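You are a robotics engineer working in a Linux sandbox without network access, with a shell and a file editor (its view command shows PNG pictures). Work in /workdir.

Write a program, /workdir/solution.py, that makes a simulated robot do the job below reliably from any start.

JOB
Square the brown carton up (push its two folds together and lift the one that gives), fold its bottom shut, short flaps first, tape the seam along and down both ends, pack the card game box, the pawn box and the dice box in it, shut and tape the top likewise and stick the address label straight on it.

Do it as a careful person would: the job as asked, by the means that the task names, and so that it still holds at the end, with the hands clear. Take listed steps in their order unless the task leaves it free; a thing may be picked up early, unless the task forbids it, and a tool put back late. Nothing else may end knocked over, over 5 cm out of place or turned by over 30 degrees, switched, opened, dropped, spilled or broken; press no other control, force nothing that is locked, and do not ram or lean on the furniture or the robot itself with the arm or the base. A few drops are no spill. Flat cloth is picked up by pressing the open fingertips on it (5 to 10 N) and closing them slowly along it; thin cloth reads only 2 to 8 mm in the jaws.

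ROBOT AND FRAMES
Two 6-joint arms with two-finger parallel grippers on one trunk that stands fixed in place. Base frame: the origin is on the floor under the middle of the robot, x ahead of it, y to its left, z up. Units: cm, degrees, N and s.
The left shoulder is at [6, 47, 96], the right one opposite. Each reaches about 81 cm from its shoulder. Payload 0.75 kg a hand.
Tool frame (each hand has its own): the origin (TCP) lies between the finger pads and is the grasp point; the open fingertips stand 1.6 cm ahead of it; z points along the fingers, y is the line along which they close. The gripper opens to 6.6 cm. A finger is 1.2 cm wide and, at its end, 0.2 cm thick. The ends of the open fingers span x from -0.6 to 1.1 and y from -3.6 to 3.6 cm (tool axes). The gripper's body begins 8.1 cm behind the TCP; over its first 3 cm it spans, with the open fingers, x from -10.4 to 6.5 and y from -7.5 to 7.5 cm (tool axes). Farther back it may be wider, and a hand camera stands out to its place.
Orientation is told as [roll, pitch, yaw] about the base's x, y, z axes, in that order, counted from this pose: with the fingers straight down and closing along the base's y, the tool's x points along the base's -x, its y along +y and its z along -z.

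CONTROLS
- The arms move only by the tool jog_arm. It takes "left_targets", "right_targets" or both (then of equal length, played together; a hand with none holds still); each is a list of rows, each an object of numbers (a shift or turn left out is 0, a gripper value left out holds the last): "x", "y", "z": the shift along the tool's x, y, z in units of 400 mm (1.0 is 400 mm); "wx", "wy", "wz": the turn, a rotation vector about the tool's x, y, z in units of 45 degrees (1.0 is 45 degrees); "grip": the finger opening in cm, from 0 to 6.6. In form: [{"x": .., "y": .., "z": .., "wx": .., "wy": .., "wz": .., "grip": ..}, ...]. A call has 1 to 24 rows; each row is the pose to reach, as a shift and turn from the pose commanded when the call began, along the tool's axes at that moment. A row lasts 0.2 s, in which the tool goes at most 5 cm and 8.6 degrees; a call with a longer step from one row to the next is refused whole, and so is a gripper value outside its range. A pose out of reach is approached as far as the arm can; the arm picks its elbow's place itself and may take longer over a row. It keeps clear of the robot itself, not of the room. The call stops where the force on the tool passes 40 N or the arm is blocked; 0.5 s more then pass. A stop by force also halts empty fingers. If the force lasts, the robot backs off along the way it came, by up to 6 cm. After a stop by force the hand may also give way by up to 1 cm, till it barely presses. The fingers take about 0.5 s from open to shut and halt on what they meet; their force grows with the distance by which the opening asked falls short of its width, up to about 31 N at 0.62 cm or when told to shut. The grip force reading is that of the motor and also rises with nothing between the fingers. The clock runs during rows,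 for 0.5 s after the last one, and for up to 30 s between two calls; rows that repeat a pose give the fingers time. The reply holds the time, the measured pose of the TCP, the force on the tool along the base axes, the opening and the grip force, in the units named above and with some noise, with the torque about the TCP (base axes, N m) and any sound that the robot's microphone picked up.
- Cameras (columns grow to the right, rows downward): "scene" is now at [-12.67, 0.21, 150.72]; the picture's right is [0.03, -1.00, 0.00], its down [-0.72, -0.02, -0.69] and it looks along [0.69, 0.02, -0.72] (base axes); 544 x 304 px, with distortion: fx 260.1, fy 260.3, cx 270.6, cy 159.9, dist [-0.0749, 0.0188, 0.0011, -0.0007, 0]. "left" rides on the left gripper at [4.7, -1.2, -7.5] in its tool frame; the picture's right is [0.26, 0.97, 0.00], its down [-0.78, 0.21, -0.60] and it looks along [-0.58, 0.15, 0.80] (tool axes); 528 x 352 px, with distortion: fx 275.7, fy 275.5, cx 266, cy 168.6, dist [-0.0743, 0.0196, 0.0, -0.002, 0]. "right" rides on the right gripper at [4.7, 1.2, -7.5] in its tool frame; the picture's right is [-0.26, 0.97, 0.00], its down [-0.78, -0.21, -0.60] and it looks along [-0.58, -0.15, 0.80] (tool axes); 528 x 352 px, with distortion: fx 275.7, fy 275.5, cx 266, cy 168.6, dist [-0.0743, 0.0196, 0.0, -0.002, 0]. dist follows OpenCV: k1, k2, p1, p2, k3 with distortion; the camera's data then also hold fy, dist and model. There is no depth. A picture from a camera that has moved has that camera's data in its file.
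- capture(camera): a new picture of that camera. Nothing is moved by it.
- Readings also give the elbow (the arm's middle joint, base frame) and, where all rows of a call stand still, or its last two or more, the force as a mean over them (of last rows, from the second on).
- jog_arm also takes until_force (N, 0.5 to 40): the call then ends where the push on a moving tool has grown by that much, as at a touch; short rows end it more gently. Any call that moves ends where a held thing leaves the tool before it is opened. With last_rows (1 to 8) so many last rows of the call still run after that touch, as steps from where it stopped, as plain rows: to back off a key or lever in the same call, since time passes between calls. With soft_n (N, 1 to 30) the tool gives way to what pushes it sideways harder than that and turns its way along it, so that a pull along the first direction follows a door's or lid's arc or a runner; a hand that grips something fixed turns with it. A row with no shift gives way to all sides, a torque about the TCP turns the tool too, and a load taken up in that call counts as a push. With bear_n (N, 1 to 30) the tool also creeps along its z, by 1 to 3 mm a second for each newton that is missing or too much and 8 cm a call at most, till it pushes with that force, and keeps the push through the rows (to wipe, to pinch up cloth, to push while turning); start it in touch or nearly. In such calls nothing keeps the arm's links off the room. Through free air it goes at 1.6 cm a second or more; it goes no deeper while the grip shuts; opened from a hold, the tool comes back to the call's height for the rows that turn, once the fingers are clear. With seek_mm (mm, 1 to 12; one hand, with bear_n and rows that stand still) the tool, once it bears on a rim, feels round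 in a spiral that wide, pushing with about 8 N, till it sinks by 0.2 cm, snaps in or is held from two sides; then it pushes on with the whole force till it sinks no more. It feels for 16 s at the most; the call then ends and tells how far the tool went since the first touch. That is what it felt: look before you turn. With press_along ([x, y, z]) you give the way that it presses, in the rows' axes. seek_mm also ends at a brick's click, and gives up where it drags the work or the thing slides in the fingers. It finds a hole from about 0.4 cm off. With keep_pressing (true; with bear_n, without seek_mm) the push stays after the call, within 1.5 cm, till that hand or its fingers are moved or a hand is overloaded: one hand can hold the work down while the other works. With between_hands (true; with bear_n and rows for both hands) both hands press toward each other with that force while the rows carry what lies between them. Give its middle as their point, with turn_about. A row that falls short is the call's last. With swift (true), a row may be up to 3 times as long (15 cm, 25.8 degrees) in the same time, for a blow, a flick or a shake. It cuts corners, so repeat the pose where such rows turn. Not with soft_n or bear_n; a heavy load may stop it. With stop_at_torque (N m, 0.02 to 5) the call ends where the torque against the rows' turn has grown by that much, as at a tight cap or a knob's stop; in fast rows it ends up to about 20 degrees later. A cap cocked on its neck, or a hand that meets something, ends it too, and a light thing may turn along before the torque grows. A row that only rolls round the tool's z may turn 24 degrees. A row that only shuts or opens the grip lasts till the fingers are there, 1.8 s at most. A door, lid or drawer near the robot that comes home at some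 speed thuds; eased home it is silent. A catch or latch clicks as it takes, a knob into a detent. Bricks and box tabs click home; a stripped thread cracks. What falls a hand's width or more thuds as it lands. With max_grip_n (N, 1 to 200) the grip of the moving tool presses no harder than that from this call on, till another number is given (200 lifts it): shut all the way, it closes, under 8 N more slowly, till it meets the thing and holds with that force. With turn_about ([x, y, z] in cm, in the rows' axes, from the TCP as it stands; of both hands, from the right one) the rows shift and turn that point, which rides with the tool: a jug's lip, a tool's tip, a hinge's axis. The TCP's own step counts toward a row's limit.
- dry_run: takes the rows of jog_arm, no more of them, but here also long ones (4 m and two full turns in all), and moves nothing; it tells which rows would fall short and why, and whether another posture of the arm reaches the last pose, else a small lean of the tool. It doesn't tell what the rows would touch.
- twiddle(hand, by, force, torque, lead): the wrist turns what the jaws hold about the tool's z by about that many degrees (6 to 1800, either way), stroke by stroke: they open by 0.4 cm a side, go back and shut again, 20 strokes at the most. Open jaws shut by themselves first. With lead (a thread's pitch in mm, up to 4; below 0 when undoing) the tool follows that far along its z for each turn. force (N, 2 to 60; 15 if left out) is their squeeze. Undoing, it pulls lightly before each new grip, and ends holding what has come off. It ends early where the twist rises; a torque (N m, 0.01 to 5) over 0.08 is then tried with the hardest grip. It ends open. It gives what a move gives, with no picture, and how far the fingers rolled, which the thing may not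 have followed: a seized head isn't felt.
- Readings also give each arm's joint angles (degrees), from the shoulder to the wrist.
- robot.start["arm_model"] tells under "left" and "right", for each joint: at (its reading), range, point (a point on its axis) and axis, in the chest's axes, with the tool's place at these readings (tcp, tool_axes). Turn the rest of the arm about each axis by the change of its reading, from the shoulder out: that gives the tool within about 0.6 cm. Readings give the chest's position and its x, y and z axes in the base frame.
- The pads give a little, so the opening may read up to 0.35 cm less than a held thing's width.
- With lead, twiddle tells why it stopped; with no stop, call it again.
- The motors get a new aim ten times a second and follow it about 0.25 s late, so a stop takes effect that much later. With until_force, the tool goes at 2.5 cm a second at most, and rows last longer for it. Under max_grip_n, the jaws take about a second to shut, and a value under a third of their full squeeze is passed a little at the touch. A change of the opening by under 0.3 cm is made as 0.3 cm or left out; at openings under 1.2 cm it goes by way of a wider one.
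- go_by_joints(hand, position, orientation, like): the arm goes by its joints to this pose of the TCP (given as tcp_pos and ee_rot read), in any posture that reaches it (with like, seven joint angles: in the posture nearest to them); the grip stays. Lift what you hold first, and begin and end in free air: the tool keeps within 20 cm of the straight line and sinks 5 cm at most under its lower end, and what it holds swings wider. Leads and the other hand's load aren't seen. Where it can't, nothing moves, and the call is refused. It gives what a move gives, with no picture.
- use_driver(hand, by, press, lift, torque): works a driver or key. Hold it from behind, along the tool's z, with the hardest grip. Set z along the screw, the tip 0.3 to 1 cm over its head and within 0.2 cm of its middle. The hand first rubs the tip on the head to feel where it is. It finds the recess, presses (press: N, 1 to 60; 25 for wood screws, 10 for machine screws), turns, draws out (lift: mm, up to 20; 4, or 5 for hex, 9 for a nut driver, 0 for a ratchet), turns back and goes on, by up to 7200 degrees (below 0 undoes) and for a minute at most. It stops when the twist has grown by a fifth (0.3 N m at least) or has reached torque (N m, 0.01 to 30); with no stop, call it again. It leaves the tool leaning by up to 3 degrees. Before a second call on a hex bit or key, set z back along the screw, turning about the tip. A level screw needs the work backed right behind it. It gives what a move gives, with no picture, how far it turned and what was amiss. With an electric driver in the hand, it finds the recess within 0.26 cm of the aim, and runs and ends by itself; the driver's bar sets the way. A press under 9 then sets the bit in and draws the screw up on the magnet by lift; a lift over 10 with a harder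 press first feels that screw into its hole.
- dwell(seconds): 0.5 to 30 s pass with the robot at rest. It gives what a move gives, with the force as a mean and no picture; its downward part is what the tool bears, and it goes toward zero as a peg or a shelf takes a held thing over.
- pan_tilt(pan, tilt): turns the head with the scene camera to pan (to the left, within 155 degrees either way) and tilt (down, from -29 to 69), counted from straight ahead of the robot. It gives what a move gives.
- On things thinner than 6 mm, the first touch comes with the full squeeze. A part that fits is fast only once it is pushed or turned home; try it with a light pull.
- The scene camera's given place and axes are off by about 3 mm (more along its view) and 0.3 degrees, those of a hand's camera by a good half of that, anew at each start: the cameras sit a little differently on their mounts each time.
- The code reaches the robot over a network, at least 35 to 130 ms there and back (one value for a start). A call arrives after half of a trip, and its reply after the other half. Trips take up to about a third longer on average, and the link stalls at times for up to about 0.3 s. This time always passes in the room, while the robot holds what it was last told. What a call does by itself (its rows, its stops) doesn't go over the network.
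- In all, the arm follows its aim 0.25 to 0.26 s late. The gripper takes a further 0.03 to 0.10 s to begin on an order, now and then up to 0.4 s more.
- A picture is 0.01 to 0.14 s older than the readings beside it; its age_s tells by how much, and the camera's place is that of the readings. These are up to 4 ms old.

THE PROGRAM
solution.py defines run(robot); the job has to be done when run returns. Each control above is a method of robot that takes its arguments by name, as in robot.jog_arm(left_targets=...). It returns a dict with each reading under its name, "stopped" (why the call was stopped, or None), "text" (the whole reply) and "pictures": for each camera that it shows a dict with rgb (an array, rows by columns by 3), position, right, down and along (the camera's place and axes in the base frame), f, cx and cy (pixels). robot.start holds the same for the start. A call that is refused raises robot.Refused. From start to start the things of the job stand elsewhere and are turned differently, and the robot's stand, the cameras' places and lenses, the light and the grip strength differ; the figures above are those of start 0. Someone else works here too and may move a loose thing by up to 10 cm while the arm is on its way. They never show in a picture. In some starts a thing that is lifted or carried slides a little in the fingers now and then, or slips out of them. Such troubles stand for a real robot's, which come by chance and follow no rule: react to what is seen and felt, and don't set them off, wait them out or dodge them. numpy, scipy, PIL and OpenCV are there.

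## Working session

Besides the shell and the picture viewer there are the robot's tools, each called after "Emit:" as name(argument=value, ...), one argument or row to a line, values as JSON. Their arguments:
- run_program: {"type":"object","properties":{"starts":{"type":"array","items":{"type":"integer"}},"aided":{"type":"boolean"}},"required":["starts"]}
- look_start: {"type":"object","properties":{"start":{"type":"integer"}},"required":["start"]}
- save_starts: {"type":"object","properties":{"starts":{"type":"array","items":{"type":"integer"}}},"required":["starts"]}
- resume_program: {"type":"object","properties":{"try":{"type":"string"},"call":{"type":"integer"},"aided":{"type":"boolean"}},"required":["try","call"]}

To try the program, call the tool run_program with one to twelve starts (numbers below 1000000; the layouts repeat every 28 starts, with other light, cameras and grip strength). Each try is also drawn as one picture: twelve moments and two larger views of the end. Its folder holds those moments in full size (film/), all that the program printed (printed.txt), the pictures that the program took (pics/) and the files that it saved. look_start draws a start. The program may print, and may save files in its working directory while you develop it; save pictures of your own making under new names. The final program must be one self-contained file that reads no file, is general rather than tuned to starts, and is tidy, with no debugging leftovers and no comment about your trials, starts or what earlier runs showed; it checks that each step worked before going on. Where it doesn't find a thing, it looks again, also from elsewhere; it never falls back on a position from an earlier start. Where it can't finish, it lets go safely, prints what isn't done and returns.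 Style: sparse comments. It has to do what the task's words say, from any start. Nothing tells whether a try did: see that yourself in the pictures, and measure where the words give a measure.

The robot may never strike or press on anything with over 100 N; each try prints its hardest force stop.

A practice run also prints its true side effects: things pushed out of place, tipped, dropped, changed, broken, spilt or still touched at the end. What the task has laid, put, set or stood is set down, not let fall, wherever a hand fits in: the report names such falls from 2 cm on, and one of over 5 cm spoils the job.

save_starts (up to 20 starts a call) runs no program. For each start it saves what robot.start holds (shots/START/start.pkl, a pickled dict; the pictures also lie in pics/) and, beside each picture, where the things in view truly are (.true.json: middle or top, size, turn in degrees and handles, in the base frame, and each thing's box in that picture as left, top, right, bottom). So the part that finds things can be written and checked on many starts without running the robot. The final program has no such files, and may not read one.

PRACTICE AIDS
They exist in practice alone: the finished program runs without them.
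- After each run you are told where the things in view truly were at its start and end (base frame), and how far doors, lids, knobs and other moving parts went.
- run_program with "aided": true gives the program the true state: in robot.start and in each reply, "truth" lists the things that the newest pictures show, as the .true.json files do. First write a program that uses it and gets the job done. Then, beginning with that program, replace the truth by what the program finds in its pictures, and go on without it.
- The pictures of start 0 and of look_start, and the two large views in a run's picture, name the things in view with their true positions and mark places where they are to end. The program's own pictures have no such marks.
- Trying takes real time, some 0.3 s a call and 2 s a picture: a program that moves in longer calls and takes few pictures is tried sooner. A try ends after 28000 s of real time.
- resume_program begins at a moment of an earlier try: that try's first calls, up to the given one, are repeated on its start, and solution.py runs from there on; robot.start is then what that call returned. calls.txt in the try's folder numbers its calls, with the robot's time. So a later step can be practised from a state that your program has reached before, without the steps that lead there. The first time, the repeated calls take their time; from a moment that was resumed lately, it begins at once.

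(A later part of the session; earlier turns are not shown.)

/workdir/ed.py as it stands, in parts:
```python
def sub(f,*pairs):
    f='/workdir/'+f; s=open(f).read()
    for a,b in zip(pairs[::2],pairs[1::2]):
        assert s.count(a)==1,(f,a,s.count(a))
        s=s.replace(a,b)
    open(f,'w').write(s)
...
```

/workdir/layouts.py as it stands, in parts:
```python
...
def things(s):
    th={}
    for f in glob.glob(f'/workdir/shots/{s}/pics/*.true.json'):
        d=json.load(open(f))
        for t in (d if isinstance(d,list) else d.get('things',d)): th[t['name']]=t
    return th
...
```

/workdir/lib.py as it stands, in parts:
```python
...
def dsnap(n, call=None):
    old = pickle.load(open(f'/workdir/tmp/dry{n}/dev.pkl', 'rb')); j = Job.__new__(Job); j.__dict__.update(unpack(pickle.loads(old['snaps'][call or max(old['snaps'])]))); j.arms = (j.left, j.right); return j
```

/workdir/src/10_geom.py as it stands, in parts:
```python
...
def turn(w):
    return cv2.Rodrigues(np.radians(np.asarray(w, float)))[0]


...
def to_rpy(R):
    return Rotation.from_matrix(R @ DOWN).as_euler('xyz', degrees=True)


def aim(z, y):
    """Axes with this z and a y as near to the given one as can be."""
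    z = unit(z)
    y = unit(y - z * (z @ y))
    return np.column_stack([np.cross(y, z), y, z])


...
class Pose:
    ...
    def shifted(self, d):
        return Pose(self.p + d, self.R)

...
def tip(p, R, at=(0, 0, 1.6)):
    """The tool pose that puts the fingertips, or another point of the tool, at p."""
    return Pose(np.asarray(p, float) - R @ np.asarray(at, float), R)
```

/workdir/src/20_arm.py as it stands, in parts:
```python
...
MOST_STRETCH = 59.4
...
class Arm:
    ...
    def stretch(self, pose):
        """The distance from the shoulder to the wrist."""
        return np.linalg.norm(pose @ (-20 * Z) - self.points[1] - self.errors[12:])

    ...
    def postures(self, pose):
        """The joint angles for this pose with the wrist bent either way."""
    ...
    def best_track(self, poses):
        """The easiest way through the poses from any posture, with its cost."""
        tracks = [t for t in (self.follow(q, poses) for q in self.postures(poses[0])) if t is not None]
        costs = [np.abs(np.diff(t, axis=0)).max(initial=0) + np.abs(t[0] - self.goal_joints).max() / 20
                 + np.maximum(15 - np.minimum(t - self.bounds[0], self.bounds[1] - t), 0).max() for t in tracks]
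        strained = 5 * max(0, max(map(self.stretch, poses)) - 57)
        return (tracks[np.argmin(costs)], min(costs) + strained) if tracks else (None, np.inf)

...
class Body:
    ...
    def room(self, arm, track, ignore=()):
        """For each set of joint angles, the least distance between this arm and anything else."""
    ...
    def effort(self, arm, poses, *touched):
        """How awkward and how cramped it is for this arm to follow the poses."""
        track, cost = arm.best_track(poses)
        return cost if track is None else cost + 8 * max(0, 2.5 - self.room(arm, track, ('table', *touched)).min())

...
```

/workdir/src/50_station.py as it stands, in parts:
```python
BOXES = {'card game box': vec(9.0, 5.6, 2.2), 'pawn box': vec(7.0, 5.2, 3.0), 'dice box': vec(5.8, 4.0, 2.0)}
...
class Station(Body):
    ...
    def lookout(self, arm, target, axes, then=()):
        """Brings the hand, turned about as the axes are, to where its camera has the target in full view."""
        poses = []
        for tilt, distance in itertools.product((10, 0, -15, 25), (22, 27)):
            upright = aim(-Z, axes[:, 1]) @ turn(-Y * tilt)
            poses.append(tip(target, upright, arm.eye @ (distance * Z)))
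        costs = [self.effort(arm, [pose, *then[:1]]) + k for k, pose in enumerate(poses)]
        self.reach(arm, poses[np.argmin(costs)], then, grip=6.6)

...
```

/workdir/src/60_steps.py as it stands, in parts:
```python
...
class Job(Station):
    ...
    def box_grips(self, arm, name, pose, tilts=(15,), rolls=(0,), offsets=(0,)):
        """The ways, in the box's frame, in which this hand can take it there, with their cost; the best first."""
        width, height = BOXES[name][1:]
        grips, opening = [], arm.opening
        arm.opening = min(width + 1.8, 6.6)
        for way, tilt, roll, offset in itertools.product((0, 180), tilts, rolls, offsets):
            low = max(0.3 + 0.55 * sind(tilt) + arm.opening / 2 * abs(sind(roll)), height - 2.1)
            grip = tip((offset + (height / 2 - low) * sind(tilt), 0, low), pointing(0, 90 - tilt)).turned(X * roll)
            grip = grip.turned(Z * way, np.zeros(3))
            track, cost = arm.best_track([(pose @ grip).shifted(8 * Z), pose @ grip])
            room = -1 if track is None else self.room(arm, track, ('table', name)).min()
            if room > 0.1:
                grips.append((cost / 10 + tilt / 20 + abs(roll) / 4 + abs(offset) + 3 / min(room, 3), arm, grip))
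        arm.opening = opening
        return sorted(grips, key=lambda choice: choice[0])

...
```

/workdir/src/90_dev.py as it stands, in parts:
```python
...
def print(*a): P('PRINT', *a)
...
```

```bash
cd /workdir && cat src/20_arm*
```

```text
JOINTS = [0, 1, 3, 4, 5, 6]
MOST_STRETCH = 59.4
# Degrees by which a joint trails: by friction alone, and per kg m of load by friction and by giving way.
LAG = vec(0.17, 0.27, 0.25, 0.22, 0.18, 0.28)
LOAD_LAG = vec(0.0, 0.8, 0.7, 2.0, 1.0, 1.0)
SAG = vec(3.0, 1.35, 1.35, 4.0, 3.0, 4.0)
STIFFNESS = vec(1.05, 4.6, 4.0, 0.6, 1.1, 0.18)  # N m per degree
MOST_STRAIN = vec(3.0, 0.0, 0.0, 2.0, 1.2, 1.0)
# Joint offsets, then the camera's turn and shift on its mount, then the shift of the arm's foot.
CALIBRATION_SPREAD = np.r_[[2.5] * 6, [0.2] * 3, [0.2] * 3, 0.7, 0.7, 0.15]
# Corners of the gripper's rail, of the housing opposite its camera, and of that camera.
HAND = np.vstack([list(itertools.product(*sides)) for sides in (
    ((-2.5, 2.5), np.linspace(-7.6, 7.6, 7), (-10.3, -7.6)),
    ((-11.5, -9, -6.5), (-3, 0, 3), (-14, -9.5)),
    ((4.5, 6.4), (-2.5, 0, 2.5), (-9.5, -7.3)))])


def finger_points(opening, side, spare=0.0):
    return np.array([(x * (0.55 + 0.34 * back + spare), side * (opening / 2 + y), 1.6 - back + spare) for x in (-1, 1)
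                     for back in (0, 1.3, 2.6, 4.4, 6.6) for y in (0.07 * back - spare, 0.2 + 0.39 * back + spare)])


def hand_points(opening):
    return np.vstack([HAND, finger_points(opening, -1)[1::2], finger_points(opening, 1)[1::2]])


class Arm:
    """Kinematics of one arm, with what pictures of the board have told about its errors."""

    def __init__(self, name, start):
        model, chest = start['arm_model'][name], np.array(start['chest position'], float)
        self.name, self.side = name, 1 if name == 'left' else -1
        self.home = np.array(model['at'])[JOINTS]
        self.limits = np.array(model['range'])[JOINTS]
        self.points = np.array(model['point'])[JOINTS] + chest
        self.axes = np.array([unit(model['axis'][j]) for j in JOINTS])
        self.tool = Pose(model['tcp'] + chest, Rotation.from_matrix(np.array(model['tool_axes']).T).as_matrix())
        self.errors = np.zeros(len(CALIBRATION_SPREAD))
        self.doubt = np.diag(CALIBRATION_SPREAD ** 2)
        self.trim = np.zeros(6)
        self.read(start)
        self.mount = self.reading.inv() @ Camera(name, start['pictures'][name]).pose
        self.empty()
        self.restart()

    def empty(self):
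        """Forgets what the hand held: its name and width, mass and middle, outline, and the way it came."""
        self.held, self.load, self.cargo, self.trail = None, (0.0, np.zeros(3)), np.zeros((0, 3)), []
        self.contact = Z

    def read(self, reply):
        self.reading = Pose(reply[self.name + '_tcp_pos'], from_rpy(reply[self.name + '_ee_rot']))
        self.joints = np.array(reply[self.name + '_joint angles'])[JOINTS]
        self.opening, self.squeeze = reply[self.name + '_gripper_width'], reply[self.name + '_gripper_force']
        self.force = np.array(reply[self.name + '_ft_force']) #dev

    def restart(self, command=None):
        self.command, self.adrift = command or self.reading, command is None
        self.goal, self.goal_joints = self.pose, self.joints + self.errors[:6]
        self.lead, self.push, self.strain = np.zeros(6), np.zeros(3), np.zeros(6)

    def chain(self, q):
        R, t, points, axes = np.eye(3), np.zeros(3), [], []
        for point, axis, angle in zip(self.points, self.axes, q - self.home):
            points.append(R @ point + t)
            axes.append(R @ axis)
            step = turn(axis * angle)
            t, R = t + R @ (point - step @ point), R @ step
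        return Pose(t, R) @ self.tool, np.array(points), np.array(axes)

    @property
    def bounds(self):
        return self.limits.T + self.errors[:6] + [[2], [-2]]

    def stretch(self, pose):
        """The distance from the shoulder to the wrist."""
        return np.linalg.norm(pose @ (-20 * Z) - self.points[1] - self.errors[12:])

    def within_reach(self, pose):
        """The pose, leaned a little toward the shoulder where the arm is too short for it."""
        stretch, point = self.stretch(pose), pose @ self.contact
        if stretch < MOST_STRETCH:
            return pose
        axis = np.cross(pose @ (-20 * Z) - point, self.points[1] - point) / stretch
        return pose.turned(unit(axis) * min(10, np.degrees((stretch - MOST_STRETCH) / np.linalg.norm(axis))), point)

    def solve(self, pose, q, rounds=30, free_wrist=False):
        """True joint angles near q for this pose, and how far they miss it."""
        pose = self.within_reach(pose).shifted(-self.errors[12:])
        low, high = self.bounds + free_wrist * np.outer([-999, 999], [0, 0, 0, 1, 1, 1])
        for _ in range(rounds):
            now, points, axes = self.chain(q)
            miss = np.r_[pose.p - now.p, 20 * cv2.Rodrigues(pose.R @ now.R.T)[0].ravel()]
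            if np.linalg.norm(miss) < 0.01:
                break
            J = np.vstack([np.cross(axes, now.p - points).T, 20 * axes.T])
            step = np.degrees(J.T @ np.linalg.solve(J @ J.T + 0.3 * np.eye(6), miss))
            q = np.clip(q + step / max(1, np.abs(step).max() / 20), low, high)
        return q, np.linalg.norm(miss)

    def postures(self, pose):
        """The joint angles for this pose with the wrist bent either way."""
        if self.stretch(pose) > MOST_STRETCH + 4:
            return []
        wrist = pose @ (-20 * Z) - self.points[1]
        seed = vec(-self.side * np.degrees(np.arctan2(wrist[1], wrist[0])), 10, 90, 0, 60, 0)
        q, miss = self.solve(pose, seed, rounds=80, free_wrist=True)
        both = [wrap(q), wrap(q * [1, 1, 1, 1, -1, 1] + [0, 0, 0, 180, 0, 180])]
        return [q for q, miss in (self.solve(pose, q) for q in both) if miss < 0.3]

    def follow(self, q, poses):
        """Joint angles along straight legs through the poses; None if out of reach or if the wrist would whirl."""
        track = [q]
        for a, b in zip(poses, poses[1:]):
            gap = b.minus(a)
            count = int(max(np.linalg.norm(gap[:3]) / 8, np.linalg.norm(gap[3:]) / 3)) + 1
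            for i in range(count):
                q, miss = self.solve(a.toward(b, (i + 1) / count), q)
                if miss > 0.5 or np.abs(q - track[-1]).max() > 25:
                    return None
                track.append(q)
        return np.array(track)

    def best_track(self, poses):
        """The easiest way through the poses from any posture, with its cost."""
        tracks = [t for t in (self.follow(q, poses) for q in self.postures(poses[0])) if t is not None]
        costs = [np.abs(np.diff(t, axis=0)).max(initial=0) + np.abs(t[0] - self.goal_joints).max() / 20
                 + np.maximum(15 - np.minimum(t - self.bounds[0], self.bounds[1] - t), 0).max() for t in tracks]
        strained = 5 * max(0, max(map(self.stretch, poses)) - 57)
        return (tracks[np.argmin(costs)], min(costs) + strained) if tracks else (None, np.inf)

    def either_way(self, poses):
        """These poses or the same with the hand rolled half round, whichever is easier."""
        rolled = [pose @ Pose(R=turn(180 * Z)) for pose in poses]
        return min(poses, rolled, key=lambda way: self.best_track(way)[1])

    def hull(self, q):
        """Balls that cover the arm, the hand and what it holds: middles and radii."""
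        tool, points, _ = self.chain(q)
        wrist = tool @ (-20 * Z)
        links = np.vstack([np.linspace(points[1], points[2], 5), np.linspace(points[2], wrist, 9),
                           np.linspace(wrist, tool @ (-13 * Z), 3)])
        hand = tool @ np.vstack([hand_points(self.opening), self.cargo])
        return np.vstack([links, hand]) + self.errors[12:], np.r_[[3.8] * len(links), [0] * len(hand)]

    def true_pose(self, errors):
        change = self.chain(self.joints + errors[:6])[0].minus(self.chain(self.joints)[0])
        return self.reading.nudged(change).shifted(errors[12:])

    @property
    def pose(self):
        return self.true_pose(self.errors)

    @property
    def eye(self):
        return self.mount.nudged(self.errors[6:12])

    def camera_pose(self, errors=None):
        errors = self.errors if errors is None else errors
        return self.true_pose(errors) @ self.mount.nudged(errors[6:12])

    def learn(self, seen, spread):
        """Kalman update with a camera pose measured on the board."""
        noise = spread + np.diag(np.repeat([0.15, 0.08], 3) ** 2)
        errors = self.errors.copy()
        for _ in range(2):
            guess = self.camera_pose(errors)
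            H = np.array([self.camera_pose(errors + 0.1 * e).minus(guess) * 10 for e in np.eye(len(errors))]).T
            gain = self.doubt @ H.T @ np.linalg.inv(H @ self.doubt @ H.T + noise)
            errors = self.errors + gain @ (seen.minus(guess) + H @ (errors - self.errors))
        change = errors - self.errors
        self.errors, self.doubt = errors, self.doubt - gain @ H @ self.doubt
        self.goal_joints = self.goal_joints + change[:6]
        self.goal = self.chain(self.goal_joints)[0].shifted(errors[12:])

    def levers(self, q):
        tool, points, axes = self.chain(q)
        return np.cross(axes, tool @ self.contact - points) / 100

    def torques(self, q):
        """What the weight of the arm and its load puts on each joint (kg m)."""
        tool, points, axes = self.chain(q)
        masses = ((0.8, 0.35 * points[1] + 0.65 * points[2], 2), (0.75, (points[2] + tool @ (-20 * Z)) / 2, 3),
                  (0.8, tool @ (-11 * Z), 6), (self.load[0], tool @ self.load[1], 6))
        return sum(mass * np.cross(axes, at - points)[:, 2] * (np.arange(6) < joints) for mass, at, joints in masses) / -100

    def needed_strain(self):
        """How far to lead the soft joints so that they stop giving way to the present load."""
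        miss = self.goal_joints - self.joints - self.errors[:6]
        return np.clip(self.strain + 0.8 * miss, -MOST_STRAIN, MOST_STRAIN)

    def plan(self, poses, push, strain, ramp):
        """For each pose the push (N), the joint angles, the side of their friction, and the pose to command."""
        q, lead, steps = self.goal_joints, self.lead, []
        efforts = np.linspace(np.r_[self.push, self.strain], np.r_[push, strain], ramp + 1)
        for k, pose in enumerate(poses):
            push, strain = np.split(efforts[min(k + 1, ramp)], [3])
            after, miss = self.solve(pose, q)
            if miss > 1.5:
                raise Failed(f'the {self.name} hand cannot reach {np.round(pose.p)}')
            torques = self.torques(after)
            q, lead = after, np.clip(lead + 6 * (after - q), -1, 1)
            ahead = lead * (LAG + LOAD_LAG * np.abs(torques)) - SAG * torques + self.trim
            ahead = ahead + self.levers(q) @ push / STIFFNESS + strain
            steps.append((pose, push, strain, q, lead, self.chain(q - self.errors[:6] + ahead)[0]))
        return steps

    def row(self, command, grip):
        local = self.command.inv() @ command
        values = np.r_[local.p / 40, turn_of(local.R) / 45]
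        row = dict(zip(('x', 'y', 'z', 'wx', 'wy', 'wz'), map(float, values)))
        return row if grip is None else dict(row, grip=float(grip))


def short_steps(plans):
    """Splits the steps whose commands lie farther apart than a row may go."""
    short, last = {arm: [] for arm in plans}, {arm: arm.command for arm in plans}
    for steps in zip(*plans.values()):
        gaps = [step[-1].minus(last[arm]) for arm, step in zip(plans, steps)]
        count = int(max(max(np.linalg.norm(g[:3]) / 8.4, np.linalg.norm(g[3:]) / 4.8) for g in gaps)) + 1
        for arm, step in zip(plans, steps):
            short[arm] += [(*step[:-1], last[arm].toward(step[-1], (i + 1) / count)) for i in range(count)]
            last[arm] = step[-1]
    return short


class Body:
    """Both arms and the cameras, moved along paths of true poses."""

    def __init__(self, robot):
        self.robot = robot
        self.left, self.right = Arm('left', robot.start), Arm('right', robot.start)
        self.arms, self.sounds = (self.left, self.right), ''
        self.things = {'table': Block(Pose(), (0, -99, 0), (150, 99, TABLE)),
                       'stand': Block(Pose(), (-40, -60, 0), (21, 60, 83.5))}

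    def take(self, reply):
        self.left.read(reply)
        self.right.read(reply)
        self.sounds += str(reply.get('heard') or '')
        return reply

    def heard(self, sound):
        """Whether this sound has come since the last time of asking."""
        found, self.sounds = sound in self.sounds, self.sounds.replace(sound, '')
        return found

    def drive(self, paths, speed=15.0, grip=None, push=None, firm=False, spin=32.0, **options):
        """Plays {arm: poses} together at this speed (cm/s), each hand pushing with the force given for it."""
        fine, ramp = {arm: [arm.goal] for arm in paths}, 0
        pushes = {arm: np.zeros(3) if push is None else push.get(arm, np.zeros(3)) for arm in paths}
        change = max(np.linalg.norm(pushes[arm] - arm.push) for arm in paths)
        for k in range(max(map(len, paths.values()))):
            legs = {arm: (fine[arm][-1], poses[min(k, len(poses) - 1)]) for arm, poses in paths.items()}
            gaps = [b.minus(a) for a, b in legs.values()]
            count = max(max(np.linalg.norm(g[3:]) / speed, np.linalg.norm(g[:3]) / spin) for g in gaps)
            count = max(1, int(np.ceil(max(count / 0.2, 0 if k else change / 2.5) - 1e-6)))
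            ramp = ramp or count
            for arm, (a, b) in legs.items():
                fine[arm] += [a.toward(b, (i + 1) / count) for i in range(count)]
        plans = {arm: arm.plan(poses[1:], pushes[arm], arm.needed_strain() * firm, ramp) for arm, poses in fine.items()}
        self.play(plans, grip if isinstance(grip, dict) else dict.fromkeys(paths, grip), options)

    def play(self, plans, grips, options):
        losses = 0
        while any(plans.values()):
            plans = short_steps(plans)
            rows = {arm.name + '_targets': [arm.row(step[-1], grips.get(arm)) for step in steps[:24]]
                    for arm, steps in plans.items()}
            stopped = self.take(self.robot.jog_arm(**rows, **options))['stopped']
            # A pad that comes off the card also counts as a thing lost, so the opening decides.
            row = stopped and re.search(r'row (\d+)', stopped)
            done = int(row[1]) - 1 if row else 0 if stopped else 24
            for arm, steps in plans.items():
                arm.trail += [step[3] for step in steps[:done:4]]
                arm.goal, arm.push, arm.strain, arm.goal_joints, arm.lead, arm.command = steps[:24][-1]
                if stopped:
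                    arm.restart()
            self.check_holds()
            losses += bool(stopped)
            if stopped and ('left the tool' not in stopped or losses > 5):
                raise Failed(stopped)
            plans = {arm: steps[done:] for arm, steps in plans.items()}

    def move(self, arm, *poses, **options):
        self.drive({arm: poses}, **options)

    def glide(self, arm, *stops):
        """Moves gently through these joint angles."""
        stops = [arm.goal_joints, *stops]
        track = np.vstack([np.linspace(a, b, int(np.abs(b - a).max() / 24) + 2)[1:] for a, b in zip(stops, stops[1:])])
        self.move(arm, *(arm.chain(q)[0].shifted(arm.errors[12:]) for q in track), spin=41)

    def settle(self, *arms, within=0.2, tries=2):
        """Trims the command until the readings are at the goal; for free air only."""
        for _ in range(tries):
            misses = {arm: arm.goal.minus(arm.pose) for arm in arms}
            off = [arm for arm, m in misses.items() if np.linalg.norm(m * np.repeat([0.2, 1], 3)) > within]
            if not off:
                return
            for arm in off:
                miss = arm.goal_joints - arm.joints - arm.errors[:6]
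                miss[np.abs(miss) < 0.12] = 0
                arm.trim = np.clip(arm.trim + 0.7 * miss * (np.abs(arm.lead) == 1), -1.5, 1.5)
                arm.lead = np.where(miss == 0, arm.lead, np.sign(miss))
            self.drive({arm: [arm.goal] for arm in off})

    def grip(self, arm, opening, force=200):
        rows = {arm.name + '_targets': [arm.row(arm.command, opening)] * 2}
        if self.take(self.robot.jog_arm(**rows, max_grip_n=force))['stopped']:
            arm.restart()

    def seize(self, arm, name, least, most, force=200):
        """Shuts the fingers on a thing, which has to keep them so far apart."""
        self.grip(arm, 0, force)
        S(arm) #dev
        if not least <= arm.opening <= most:
            raise Failed(f'the fingers missed the {name}')
        arm.held, arm.trail = (name, least), [arm.goal_joints]

    def release(self, arm, opening):
        arm.empty()
        self.grip(arm, opening)

    def check_holds(self):
        for arm in self.arms:
            if arm.held and arm.opening < 0.8 * arm.held[1]:
                name = arm.held[0]
                arm.empty()
                raise Failed(f'the {name} slipped out of the fingers')

    def let_go(self):
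        """Takes back what the hands carry, opens them and draws them clear."""
        paths = {}
        for arm in self.arms:
            with contextlib.suppress(Failed):
                for q in arm.trail[::-1] if arm.held else ():
                    self.jump(arm, q)
            arm.empty()
            back = Z if arm.goal.R[2, 2] < -0.85 else unit(0.3 * Z - arm.goal.R[:, 2])
            paths[arm], q = [arm.goal] * 3, arm.goal_joints
            for distance in range(2, 25, 2):
                if self.room(arm, [q])[0] > (3 if distance > 10 else 9):
                    break
                q, miss = arm.solve(arm.goal.shifted(distance * back), q)
                paths[arm] += [arm.goal.shifted(distance * back)] * int(miss < 1)
        with contextlib.suppress(Failed):
            self.drive(paths, speed=8, grip=6.6, max_grip_n=200)

    def room(self, arm, track, ignore=()):
        """For each set of joint angles, the least distance between this arm and anything else."""
        other = self.left if arm is self.right else self.right
        others, reach = other.hull(other.goal_joints)
        blocks = [block for name, block in self.things.items() if name not in ignore]
        return np.array([min((cdist(points, others) - reach - radii[:, None]).min() - 1,
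                             *((block.distance(points) - radii).min() for block in blocks))
                         for points, radii in map(arm.hull, track)])

    def effort(self, arm, poses, *touched):
        """How awkward and how cramped it is for this arm to follow the poses."""
        track, cost = arm.best_track(poses)
        return cost if track is None else cost + 8 * max(0, 2.5 - self.room(arm, track, ('table', *touched)).min())

    def jump(self, arm, q, splits=3):
        """Goes by the joints, which also makes the commanded pose known."""
        aimed = np.clip(q - arm.errors[:6] - SAG * arm.torques(q), *(arm.limits + [0.5, -0.5]).T)
        command = arm.chain(aimed)[0]
        try:
            reply = self.robot.go_by_joints(hand=arm.name, position=command.p.tolist(),
                                            orientation=to_rpy(command.R).tolist(), like=np.insert(aimed, 2, 0).tolist())
        except self.robot.Refused as refusal:
            if not splits:
                raise Failed(f'the {arm.name} arm would not move: {refusal}')
            self.jump(arm, (arm.goal_joints + q) / 2, splits - 1)
            return self.jump(arm, q, splits - 1)
        stopped = self.take(reply)['stopped']
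        arm.restart(None if stopped else command)
        arm.trim, arm.trail = np.zeros(6), arm.trail + [arm.goal_joints]
        self.check_holds()
        if stopped:
            raise Failed(f'the {arm.name} arm was stopped: {stopped}')

    def travel(self, arm, goal):
        """Goes to these joint angles, over and around what is in the way."""
        start, chance = arm.goal_joints, np.random.default_rng(0)
        up, out = vec(0, -12, 0, 0, 0, 0), vec(-15, 0, 0, 0, 0, 0)
        routes = [[]] + [[start + a * up + c * out, goal + b * up + c * out]
                         for c in (0, 1, 3) for a, b in ((1, 1), (2, 2), (3, 3), (1, 3), (3, 1))]
        routes += [[start + up, (start + goal) / 2 + 2 * up + chance.normal(0, 30, 6), goal + up] for _ in range(30)]
        ends = self.room(arm, [start, goal]).min()
        best = (-np.inf, None)
        for route in routes:
            stops = [start, *np.clip(np.reshape(route, (-1, 6)), *arm.bounds), goal]
            legs = [np.linspace(a, b, int(np.abs(b - a) @ (1, 1, 0.8, 0.4, 0.4, 0.2) / 4) + 2)
                    for a, b in zip(stops, stops[1:])]
            best = max(best, (self.room(arm, np.vstack(legs)).min(), stops), key=lambda choice: choice[0])
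            if best[0] > min(3.5, ends - 0.2):
                break
        if best[0] < min(1.0, ends - 0.5):
            raise Failed(f'the {arm.name} arm found no free way')
        for q in best[1][1:]:
            self.jump(arm, q)

    def reach(self, arm, pose, then=(), **options):
        """Goes through free air to the pose, in a posture from which the further poses can be followed."""
        track, _ = arm.best_track([pose, *then])
        if track is None:
            raise Failed(f'the {arm.name} arm has no posture for the work at {np.round(pose.p)}')
        straight = arm.follow(arm.goal_joints, [arm.goal, pose])
        direct = straight is not None and np.abs(straight[-1] - track[0]).max() < 20 and not arm.adrift
        if direct:
            room = self.room(arm, straight)
            direct = room.min() > min(2.5, room[0] - 0.2, room[-1] - 0.2) and np.abs(np.diff(straight, axis=0)).max() < 16
        if not direct:
            self.travel(arm, track[0])
        self.move(arm, pose, **{'speed': 20, 'spin': 40, **options})

    def picture(self, name):
        return Camera(name, self.robot.capture(camera=name)['pictures'][name])
```

```bash
cd /workdir && cat src/90_dev* exp/common.py exp/full.py mk lg dryall
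```

```text
import pickle, os, sys, time
np.set_printoptions(linewidth=200, suppress=True, precision=2)


class Spy:
    """Dev only: counts calls, logs replies and snapshots the job before each call."""
    def __init__(s, robot, n=0):
        s.r, s.n, s.job, s.snaps, s.log, s.start, s.Refused, s.truth, s.pics = robot, n, None, {}, [], robot.start, robot.Refused, {}, {}
        s.note(robot.start); s.cases = []
    def note(s, r):
        s.fresh = {t['name']: t for t in r.get('truth', [])}; s.truth.update(s.fresh)
    def snap(s):
        if s.job is not None:
            d = {k: v for k, v in s.job.__dict__.items() if k not in ('robot', 'arms', 'planned') and k != 'seen' and not isinstance(v, Camera)}
            s.snaps[s.n] = pickle.dumps(pack(d))
    def __getattr__(s, name):
        def call(**kw):
            s.snap(); r = getattr(s.r, name)(**kw); s.n += 1; s.note(r)
            e = {k: v for k, v in r.items() if k not in ('pictures', 'text', 'truth')}
            e.update(n=s.n, call=name, kw={k: v for k, v in kw.items() if 'targets' not in k}, truth=dict(s.fresh), fn=[f.name for f in __import__('traceback').extract_stack()[-6:-1]])
            if r.get('stopped'): P('STOPPED', name, r['stopped'])
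            for line in r.get('text', '').split('\n')[:0 if r.get('heard') == 'rip' else 99]:
                if 'sound' in line or 'heard' in line: P('SOUND', line)
            for c, p in r.get('pictures', {}).items(): s.pics[s.n] = (c, p)
            s.log.append(e); s.last = r
            return r
        return call


def pack(o):
    if isinstance(o, dict): return {k: pack(v) for k, v in o.items()}
    if type(o) in (list, tuple): return type(o)(pack(v) for v in o)
    if type(o).__name__ in CLASSES: return {'__class__': type(o).__name__, **pack(o.__dict__)}
    return o
def unpack(o):
    if isinstance(o, dict) and '__class__' in o:
        c = globals()[o['__class__']]; x = c.__new__(c); x.__dict__.update({k: unpack(v) for k, v in o.items() if k != '__class__'}); return x
    if isinstance(o, dict): return {k: unpack(v) for k, v in o.items()}
    if type(o) in (list, tuple): return type(o)(unpack(v) for v in o)
    return o
CLASSES = [k for k, v in list(globals().items()) if isinstance(v, type) and v.__module__ == __name__]
LINES = []
HELP = False
PATIENCE = 99
def P(*a):
    LINES.append(f'[{SPY.n}] ' + ' '.join(str(np.round(x, 2)) if isinstance(x, (np.ndarray, float)) else str(x) for x in a))
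def print(*a): P('PRINT', *a)
def T(*names):
    for k, t in SPY.truth.items():
        if any(n in k for n in names): P('  T' if k in SPY.fresh else '  t(old)', k.replace('brown carton', 'bc'), *[f'{a}={t[a]}' for a in ('centre', 'yaw', 'tilt', 'now', 'axis') if a in t])
def ANG():
    f = {k[13:]: t['now'] for k, t in SPY.fresh.items() if 'now' in t}
    w = [v if 'back' not in k else 180 - v for k, v in f.items() if 'wall' in k]
    P('  wall', round(w[0], 1) if w else None, *[e + ' ' + ' '.join(f"{s[0]}={f[f'{s} {e} flap']:.0f}" for s in ('left', 'right', 'front', 'back') if f'{s} {e} flap' in f) for e in ('bottom', 'top')])
def Q(*arms):
    for a in arms: P(a.name, 'q', a.joints)
def S(*arms):
    for a in arms: P(a.name[0], 'tip', np.round(a.pose @ (1.6 * Z), 1), 'miss', np.round(a.pose.minus(a.goal), 1), 'F', a.force, 'w', a.opening)


def run(robot):
    global SPY
    t0 = time.time()
    SPY = Spy(robot, RESUME[1] if RESUME else 0)
    if RESUME:
        old = pickle.load(open(f'/workdir/runs/{RESUME[0]}/dev.pkl', 'rb'))
        job = Job.__new__(Job); job.__dict__.update(unpack(pickle.loads(old['snaps'][RESUME[1]]))); job.robot = SPY; job.__dict__.setdefault('sounds', '')
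        for a in (job.left, job.right):
            for k, v in dict(cargo=np.zeros((0, 3)), adrift=False, held=None, trail=[], squeeze=0).items(): a.__dict__.setdefault(k, v)
        job.arms = (job.left, job.right); job.__dict__.setdefault('maybe', ())
        if 'backdrop' in old: job.backdrop = unpack(old['backdrop'])
        SPY.snaps = {k: v for k, v in old['snaps'].items() if k <= RESUME[1]}
        for e in old['log']:
            if e['n'] <= RESUME[1]:
                SPY.truth.update(e['truth']); SPY.log.append(e)
                if sum('brown carton ' in k for k in e['truth']) > 5: SPY.seen = e['truth']
    else:
        job = Job(SPY)
    SPY.job = job
    try:
        experiment(job)
    except Exception:
        import traceback; P(traceback.format_exc())
    SPY.snap()
    pickle.dump(dict(snaps=SPY.snaps, log=SPY.log, pics=SPY.pics, cases=SPY.cases, backdrop=pack(getattr(job, 'backdrop', None))), open('dev.pkl', 'wb'))
    P('real time', time.time() - t0)
    open('log.txt', 'w').write('\n'.join(LINES) + '\n')


SIDES = ('left', 'right', 'back', 'front')
def true_carton(job, like=None, fresh=None):
    f = {k[13:]: t for k, t in (fresh or SPY.fresh).items() if k.startswith('brown carton ') and 'now' in t}
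    old = {k[13:]: t for k, t in SPY.truth.items() if k.startswith('brown carton ') and 'now' in t}
    w = [t['now'] if 'back' not in k else 180 - t['now'] for k, t in [*f.items(), *old.items()] if 'wall' in k]
    c = Carton(Pose(), w[0]); a, b = [], []
    if 'brown carton' in (fresh or SPY.fresh): f['front wall'] = dict((fresh or SPY.fresh)['brown carton'])
    for k, t in f.items():
        side = SIDES.index(k.split()[0])
        if 'wall' in k: m, _, _, n = c.wall(side); a.append(m + 0.2 * n); b.append(t['centre'])
        else:
            h, d, _ = c.flap(side, t['now'], 1 if 'top' in k else -1); a += [h, h + 4 * d]; b += [t['pivot'], t['centre']]
    a, b = np.array(a), np.array(b)
    assert len(a) > 3
    R = Rotation.align_vectors(b - b.mean(0), a - a.mean(0))[0].as_matrix()
    w_ = W(job) @ Pose(b.mean(0) - R @ a.mean(0), R); p, R = w_.p, w_.R
    sx, sz = max(itertools.product((1, -1), (1, -1)), key=lambda s: np.trace(like.pose.R.T @ R @ np.diag([s[0], s[0] * s[1], 3 * s[1]])))
    names = SIDES[:2][::sx] + SIDES[2:][::sx * sz]
    flaps = [{**old, **f}.get(f"{n} {'top' if sz > 0 else 'bottom'} flap", {}).get('now', np.nan) for n in names]
    return Carton(Pose(p, R @ np.diag([sx, sx * sz, sz])), w[0] if sz > 0 else 180 - w[0], np.where(np.isnan(flaps), like.flaps, flaps), like.sealed)
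def true_offset(job):
    t = SPY.truth['packing board']['centre']
    return np.r_[job.board.p[:2] - t[:2], 0]
def W(job):
    t = SPY.truth['packing board']
    return job.board @ flat_pose(*t['centre'][:2], job.board.yaw + wrap(t['yaw'] + 90 - job.board.yaw, 180)).inv()
def CS(c): return f'{np.round(c.pose.p, 1)} yaw {c.pose.yaw:.1f} ' + (f'z {c.pose.R[:, 2]} ' if c.pose.R[2, 2] < 0.9997 else '') + f'th {c.angle:.1f} {np.round(c.flaps)}'
def TC(job, look=True):
    if look: job.picture('scene')
    if not SPY.fresh: return job.carton
    try: c = true_carton(job, job.carton); P('  C', CS(c)); return c
    except Exception: P('  C?')
def true_box(job, name):
    t = SPY.truth[name]; return W(job) @ flat_pose(*t['centre'][:2], t['yaw'] + 90)
def true_gun(job):
    t = next((t for k, t in SPY.truth.items() if 'tape gun' in k), None)
    K = W(job) @ flat_pose(*t['centre'][:2], t['yaw'], 78.8) if t else job.board @ flat_pose(-0.5, -31.6, 10.4, 2.9)
    return K @ Pose((14.15, -5.1, 0))
def held_gun(j):
    t = next((t for k, t in SPY.fresh.items() if 'tape gun' in k), None)
    if not t: return None
    K = W(j).inv() @ j.right.pose @ GUN_GRIP.inv()
    def f(x):
        G = K.nudged(x)
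        return np.r_[(G @ vec(-14.15, 5.1, 0) - t['centre']) / 0.03, (G @ vec(-23.4, 3.35, 0) - t['handles'][0]) / 0.04, (np.degrees(np.arccos(G.R[2, 2])) - t['tilt']) / 0.3, wrap(G.yaw - t['yaw']) / (0.3 + 0.05 / np.hypot(*G.R[:2, 0])), x[:3] / 3]
    return W(j) @ K.nudged(least_squares(f, np.zeros(6)).x)
def GT(j):
    G = held_gun(j)
    if G: d = GUN_GRIP @ j.right.pose.inv() @ G; P('  G roller', np.round(d.p, 1), 'turn', np.round(turn_of(d.R)), j.right.opening)
def true_pose(j, name):
    if name == 'tape gun': return true_gun(j)
    p = true_box(j, 'address label' if name == 'label' else name); return p
def TP(j, name, pose):
    full = next((k for k in SPY.truth if name in k and 'feeder' not in k), None)
    if not pose: return P('  see', name, f'NONE q{j.seen[0]:.2f}')
    if not full: return P('  see', name, pose.p[:2], round(pose.yaw), f'q{j.seen[0]:.2f}')
    d = pose.minus(true_pose(j, name)); P('  see', name, f'q{j.seen[0]:.2f} err', np.round(d[3:5], 1), round(wrap(d[2], 180)), '' if full in SPY.fresh else '(old)')
def TROUBLE(j):
    import traceback; P('   at', *[f.name for f in traceback.extract_tb(sys.exc_info()[2])][1:]); j.picture('scene'); SPY.troubles = SPY.__dict__.get('troubles', 0) + 1
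    if SPY.troubles > PATIENCE: raise RuntimeError('enough')
def TS(j, c, like, sides):
    SPY.cases.append((SPY.n, pack(like), sides))
    try:
        t = true_carton(j, like); d = (c or like).pose.minus(t.pose); e = f'err {np.round(d[3:5], 1)} {d[2]:.1f} th{(c or like).angle - t.angle:+.0f} {np.round((c or like).flaps - t.flaps)}'
    except Exception: e = ''
    P('  see', c and CS(c), f'q{j.seen[0]:.2f}', e)
    if e and HELP and (not c or np.abs(d[3:5]).max() > 1 or abs(d[2]) > 4 or np.abs(c.flaps - t.flaps).max() > 20): P('  TRUTH USED', CS(t)); return t
    return c
def draw(seen, size=330, evidence=False):
    q, sight, shape = seen; cam = sight.camera
    if not shape: return cv2.resize(cam.image.astype(np.uint8), (size, size))
    uv = cam.project(shape[0]); c = (uv.max((0, 1)) + uv.min((0, 1))) / 2; k = size / (np.ptp(uv, axis=(0, 1)).max() * 1.25 + 10)
    im = cam.image
    if evidence: im = im * 0.4 + (cv2.resize(sight.evidence, im.shape[1::-1])[..., None] + 1) * 75
    im = cv2.warpAffine(im, np.c_[np.eye(2) * k, size / 2 - k * c], (size, size), flags=cv2.INTER_CUBIC).clip(0, 255).astype(np.uint8)
    for f, w in zip(*shape):
        for i in range(4):
            pts = np.linspace(f[i], f[(i + 1) % 4], 14)
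            for p in cam.project(pts)[in_view(cam.pose.p, pts, shape[0]) & (w[i] > 0)]: cv2.circle(im, tuple(np.round((p - c) * k + size / 2).astype(int).tolist()), 1, (0, 255, 255), -1)
    cv2.putText(im, f'{q:.2f}', (3, 14), 0, 0.5, (255, 255, 0), 1); return im
def sheet(tiles, cols=5, name='/workdir/tmp/m.png'):
    tiles = tiles + [0 * tiles[0]] * (-len(tiles) % cols)
    cv2.imwrite(name, np.vstack([np.hstack(tiles[i:i + cols]) for i in range(0, len(tiles), cols)])[..., ::-1])
ROLL = []
def TR(s, push):
    G = held_gun(s.body)
    if push.any() or SPY.last.get('heard'):
        p = s.top.inv() @ G.p if G else s.roller(); ROLL.append(f"({p[0]:.1f},{p[1]:.1f},{p[2]:.1f}){SPY.last.get('heard', '')[:1].upper()}")
def watch(arm, eye, target, up=-1):
    z = unit(np.asarray(target, float) - eye); cam = Pose(eye, aim(z, -up * Z))
    return cam @ arm.eye.inv()
def LT(j, cam='left'):
    j.picture(cam); t = SPY.fresh.get('address label')
    if t: P('  L', t['centre'], t.get('yaw'), t.get('tilt'), t.get('size'), 'in tool', j.left.pose.inv() @ (t['centre'] + true_offset(j)), [k for k in SPY.fresh if 'label' in k])
HELP = True; PATIENCE = 6
def experiment(j): j.work()
#!/bin/bash
# mk exp.py [run call]
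cd /workdir; { cat src/[1-9]*.py; if [ -n "$2" ]; then echo "RESUME = ('$2', $3)"; else echo "RESUME = None"; fi; cat exp/common.py $1; } > solution.py; python3 -m py_compile solution.py
[ -n "$2" ] && [ -z "$NODRY" ] && python3 dry.py
true
#!/bin/bash
# lg [run dir]: log without tape details
cd /workdir; D=$(ls -d runs/*$1 | tail -1); echo $D; grep -v '\] ~' $D/log.txt | sed 's/^  File.* in /@/' | grep -v '^    \|^Traceback\|^$' | sed 's/  */ /g; s/\[ /[/g; s/ \]/]/g; s/\. / /g; s/\.\]/]/g' | awk '/^@/{printf "%s ",$0;next}1'
#!/bin/bash
cd /workdir; export OMP_NUM_THREADS=1 OPENBLAS_NUM_THREADS=1
echo ${@:-$(seq 0 19)} | tr ' ' '\n' | xargs -P2 -I{} sh -c 'LAYOUT={} python3 dry.py > tmp/dry_{}.txt 2>&1'
for n in ${@:-$(seq 0 19)}; do echo "== $n $(grep -h "shift\|gun (\|steepest" tmp/dry$n/log.txt | cut -d" " -f2- | tr "\n" " ")"; grep -v "^left\|^right\|^ok\|gun tape\|gun hover\|gun press\|make_way\|^  \|^Trace\|^ time" tmp/dry_$n.txt | sed 's/ work / /; s/NEAR //' | cut -c1-110; grep -A99 Trace tmp/dry_$n.txt | grep -o "in [a-z_]*$" | tr '\n' ' '; done
```

```bash
cd /workdir && cat ed.py && python3 - <<'E'
from ed import *
sub('50_station', "costs = [self.effort(arm, [pose, *then[:1]]) + k", "costs = [self.effort(arm, [pose, *then[:1]]) + arm.best_track([pose, *then])[1] / 2 + k")
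sub('60_steps', """            room = -1 if track is None else self.room(arm, track, ('table', name)).min()
            if room > 0.1:""", """            room = -1 if track is None else self.room(arm, track, ('table', name)).min()
            if room > 0.1 and arm.stretch(pose @ grip) < MOST_STRETCH - 0.3:""")
E
time ./dryall 0 1 2 3
```

```text
def sub(f,*pairs):
    f='/workdir/'+f; s=open(f).read()
    for a,b in zip(pairs[::2],pairs[1::2]):
        assert s.count(a)==1,(f,a,s.count(a))
        s=s.replace(a,b)
    open(f,'w').write(s)
def redef(f,name,text):
    """Replaces the function or method of this name."""
    import re
    f='/workdir/'+f; s=open(f).read()
    m=list(re.finditer(r'^( *)def %s\(' % name,s,re.M)); assert len(m)==1,(name,len(m)); m=m[0]
    e=re.search(r'\n+ {0,%d}\S' % len(m[1]),s[m.end():])
    end=m.end()+e.start() if e else len(s.rstrip())
    open(f,'w').write(s[:m.start()]+text.strip('\n')+s[end:])
== 0 shift 7.68 lean (0, 0) gun (0, 0) gun (0, 0)    self.lookout(arm, pose.p + 2 * Z, (pose @ grip).R, [(pose @ grip).shifted(8 * Z), pose @ grip]) 
149 right carton 0.8 gun lay_tape go move
165 right table 0.3 gun seal return_gun move
sol.Failed: the left arm has no posture for the at [53. -4. 87.]

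During handling of the above exception, another exception occurred:

RuntimeError: enough

[251] real time 13.51
in insist in pack in relay in pick in lookout in reach in run in experiment in work in insist == 1 shift 6 lean (0, 20) gun (0, 0) gun (0, 0) gun (0, 0) gun (0, 0) 
150 right carton 0.8 gun lay_tape go move
166 right table 0.2 gun seal return_gun move
== 2 shift 17.06 lean (0, 0) gun (0, 6) gun (0, 6) gun (0, 6) gun (0, 6) 
149 right carton 0.8 gun lay_tape go move
165 right table 0.7 gun seal return_gun move
== 3 shift 6 lean (15, 0) gun (0, 0) gun (0, 0) gun (0, 0) gun (0, 0) 
149 right carton 0.8 gun lay_tape go move
165 right table 0.6 gun seal return_gun moveTraceback (most recent call last):
  File "<stdin>", line 2, in <module>
  File "/workdir/ed.py", line 2, in sub
    f='/workdir/'+f; s=open(f).read()
                       ~~~~^^^
FileNotFoundError: [Errno 2] No such file or directory: '/workdir/50_station'

real	0m45.033s
user	1m22.876s
sys	0m0.488s
```

```bash
cd /workdir && python3 - <<'E'
from ed import *
sub('src/50_station.py', "costs = [self.effort(arm, [pose, *then[:1]]) + k", "costs = [self.effort(arm, [pose, *then[:1]]) + arm.best_track([pose, *then])[1] / 2 + k")
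sub('src/60_steps.py', """            if room > 0.1:""", """            if room > 0.1 and arm.stretch(pose @ grip) < MOST_STRETCH - 0.3:""")
E
time ./dryall 0 1 2 3
```

```text
== 0 shift 7.68 lean (0, 0) gun (0, 0) gun (0, 0)    self.lookout(arm, pose.p + 2 * Z, (pose @ grip).R, [(pose @ grip).shifted(8 * Z), pose @ grip]) 
149 right carton 0.8 gun lay_tape go move
165 right table 0.3 gun seal return_gun move
sol.Failed: the left arm has no posture for the at [53. -4. 87.]

During handling of the above exception, another exception occurred:

RuntimeError: enough

[251] real time 13.29
in insist in pack in relay in pick in lookout in reach in run in experiment in work in insist == 1 shift 6 lean (0, 20) gun (0, 0) gun (0, 0) gun (0, 0) gun (0, 0) 
150 right carton 0.8 gun lay_tape go move
166 right table 0.2 gun seal return_gun move
== 2 shift 17.06 lean (0, 0) gun (0, 6) gun (0, 6) gun (0, 6) gun (0, 6) 
149 right carton 0.8 gun lay_tape go move
165 right table 0.7 gun seal return_gun move
== 3 shift 6 lean (15, 0) gun (0, 0) gun (0, 0) gun (0, 0) gun (0, 0) 
149 right carton 0.8 gun lay_tape go move
165 right table 0.6 gun seal return_gun move
real	0m43.428s
user	1m20.540s
sys	0m0.430s
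```

```bash
cd /workdir && cat lib.py && grep -n "relay" tmp/dry0/log.txt | head; cat > tmp/t.py <<'E'
from lib import *
j = dsnap(0, 250)
arm = j.left
print(j.things.keys())
for name in BOXES:
    if name in j.things:
        pose = j.things[name].pose
        print(name, pose.p, pose.yaw)
        g = j.box_grips(arm, name, pose, (0, 15, 30, 42), (0, -9, 9, -17, 17), (0, -1.8, 1.8))
        for c, a, grip in g[:3]:
            print(c, to_rpy((pose@grip).R), arm.best_track([(pose @ grip).shifted(8 * Z), pose @ grip])[0][[0,-1]], arm.stretch(pose@grip))
            for tilt, distance in itertools.product((10, 0, -15, 25), (22, 27)):
                upright = aim(-Z, (pose@grip).R[:, 1]) @ turn(-Y * tilt)
                p = tip(pose.p+2*Z, upright, arm.eye @ (distance * Z))
                print('  ', tilt, distance, p.p, round(arm.stretch(p),1), arm.postures(p), arm.best_track([p, (pose @ grip).shifted(8 * Z), pose @ grip])[1])
            break
E
python3 tmp/t.py 2>&1 | head -60 || true; PYTHONPATH=. python3 tmp/t.py | head -50
```

```text
# offline access to the library: from lib import *
import glob, pickle, os, functools
exec(''.join(open(f).read() for f in sorted(glob.glob('/workdir/src/[1-9]*.py'))))
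del print
@functools.lru_cache(4)
def load(run): return pickle.load(open(glob.glob(f'/workdir/runs/{run}*')[0] + '/dev.pkl', 'rb'))
class SPY: n = 0; truth = {}; fresh = {}
def snap(run, n):
    """The job as it was after call n, and that call's picture if any."""
    old = load(run)
    j = Job.__new__(Job); j.__dict__.update(unpack(pickle.loads(old['snaps'][n]))); j.arms = (j.left, j.right)
    for a in j.arms: a.__dict__.setdefault('cargo', np.zeros((0, 3)))
    j.__dict__.setdefault('things', {})
    if old.get('backdrop'): j.backdrop = unpack(old['backdrop'])
    else:
        src = old if 5 in old['pics'] else load('007'); c = Camera(*src['pics'][min(src['pics'])]); j.backdrop = c
    SPY.truth = {}; SPY.n = n
    for e in old['log']:
        if e['n'] <= n: SPY.truth.update(e['truth']); SPY.fresh = e['truth']
    cam = None
    if n in old['pics']:
        cam = Camera(*old['pics'][n]); cam = cam.at(cam.pose if cam.name == 'scene' else getattr(j, cam.name).camera_pose())
    return j, cam
def flush(): print('\n'.join(re.sub(r' +', ' ', l) for l in LINES)); LINES.clear()
def dsnap(n, call=None):
    old = pickle.load(open(f'/workdir/tmp/dry{n}/dev.pkl', 'rb')); j = Job.__new__(Job); j.__dict__.update(unpack(pickle.loads(old['snaps'][call or max(old['snaps'])]))); j.arms = (j.left, j.right); return j
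20:[210] card game box relay left [37.   3.  75.9] 25.0 [ 0.  0. -0.] [-0.   0.   1.9]
26:[250] pawn box relay left [34.   0.  75.9] 85.0 [-9.  0. -0.] [-0.   0.   2.5]
28:[250]    at pack relay pick lookout reach
33:    self.relay(name)
35:  File "solution.py", line 1717, in relay
dict_keys(['table', 'stand', 'leaflet', 'label', 'feeder', 'dice box', 'carton', 'tape gun', 'pawn box'])
pawn box [53.7  5.5 75.9] 74.0
7.759481718689724 [  17.    0. -106.] [[ 43.48  55.44  38.88  -8.26  70.71 -60.85]
 [ 43.48  60.4   44.62  -9.    60.12 -59.09]] 58.01084468759801
   10 22 [54.3  15.33 86.55] 57.7 [array([ 29.92,  51.16,  46.43,   9.8 ,  80.13, -77.61]), array([  29.92,   51.16,   46.43, -170.2 ,  -80.13,  102.39])] 25.820150826546488
   10 27 [54.55 18.94 90.  ] 57.0 [array([ 26.56,  45.31,  50.8 ,   9.88,  82.15, -80.68]), array([  26.56,   45.31,   50.8 , -170.12,  -82.15,   99.32])] 25.852866115306362
   0 22 [53.85 13.75 88.09] 59.5 [array([ 34.81,  55.86,  33.86,  -0.04,  89.98, -71.23])] 31.064646219595186
   0 27 [53.91 16.72 92.1 ] 58.9 [array([ 32.3 ,  49.62,  38.14,  -0.04,  92.25, -73.74]), array([ 32.3 ,  49.62,  38.14, 179.96, -92.25, 106.26])] 26.2564769143325
   -15 22 [53.05 10.95 89.8 ] 62.7 [array([ 42.17,  54.42,  34.56, -14.08,  87.97, -64.92]), array([ 42.16,  54.48,  34.44, 165.93, -88.04, 115.06])] 49.34536275484551
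   -15 27 [52.8  12.83 94.43] 62.5 [array([ 41.05,  49.77,  34.65, -14.38,  92.63, -67.15]), array([ 41.04,  49.83,  34.54, 165.62, -92.69, 112.82])] 48.17754507241664
   25 22 [54.83 17.17 83.76] 55.9 [array([ 23.02,  50.29,  56.61,  26.16,  71.76, -91.05]), array([  23.02,   50.29,   56.61, -153.84,  -71.76,   88.95])] 28.540767437301277
   25 27 [55.29 21.52 86.19] 55.1 [array([ 18.61,  45.78,  60.4 ,  25.97,  74.25, -94.69]), array([  18.61,   45.78,   60.4 , -154.03,  -74.25,   85.31])] 29.41607131308284
dice box [33.9 17.3 75.9] -25.000000000000004
1.7425530233450814 [  0.   0. -25.] [[ 46.78  19.64 103.71   0.02  56.68  21.73]
 [ 46.78  29.22 106.59   0.02  44.22  21.72]] 40.788529024714784
   10 22 [24.28 19.43 86.55] 31.9 [array([ 59.86,   2.7 , 127.8 ,  -8.56,  41.62,  40.83]), array([  59.86,    2.7 ,  127.8 ,  171.44,  -41.62, -139.17])] 10.602398356195808
   10 27 [20.76 20.24 90.  ] 31.0 [array([ 65.31,  -5.66, 129.67,  -8.57,  48.67,  45.52]), array([  65.31,   -5.66,  129.67,  171.43,  -48.67, -134.48])] 10.512689299457628
   0 22 [25.78 18.74 88.09] 36.5 [array([ 55.  ,   7.35, 117.05,   0.03,  55.64,  29.94]), array([  55.  ,    7.35,  117.05, -179.97,  -55.64, -150.06])] 8.4359145886152
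   0 27 [22.85 19.26 92.1 ] 36.2 [array([ 58.71,  -0.12, 117.83,   0.03,  62.32,  33.65]), array([  58.71,   -0.12,  117.83, -179.97,  -62.32, -146.35])] 8.023794700512498
   -15 22 [28.41 17.51 89.8 ] 43.7 [array([49.44, 18.03, 98.93,  6.33, 76.85, 22.21]), array([  49.44,   18.03,   98.93, -173.67,  -76.85, -157.79])] 10.259558861509825
   -15 27 [26.52 17.55 94.43] 44.2 [array([51.44, 12.42, 97.68,  6.68, 83.47, 24.86]), array([  51.43,   12.44,   97.66, -173.  ,  -83.48, -155.17])] 10.234583593196083
   25 22 [22.55 20.24 83.76] 25.5 [array([ 68.97,   1.6 , 141.43, -44.08,  24.9 ,  82.42]), array([ 68.97,   1.6 , 141.43, 135.92, -24.9 , -97.58])] inf
   25 27 [18.33 21.37 86.19] 24.0 [array([ 78.  ,  -6.76, 144.54, -38.66,  32.64,  84.19]), array([ 78.  ,  -6.76, 144.54, 141.34, -32.64, -95.81])] 21.8572535724459Traceback (most recent call last):
  File "/workdir/tmp/t.py", line 1, in <module>
    from lib import *
  File "/workdir/lib.py", line 3, in <module>
    exec(''.join(open(f).read() for f in sorted(glob.glob('/workdir/src/[1-9]*.py'))))
    ~~~~^^^^^^^^^^^^^^^^^^^^^^^^^^^^^^^^^^^^^^^^^^^^^^^^^^^^^^^^^^^^^^^^^^^^^^^^^^^^^^
  File "<string>", line 7, in <module>
ModuleNotFoundError: No module named 'cv2'
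```

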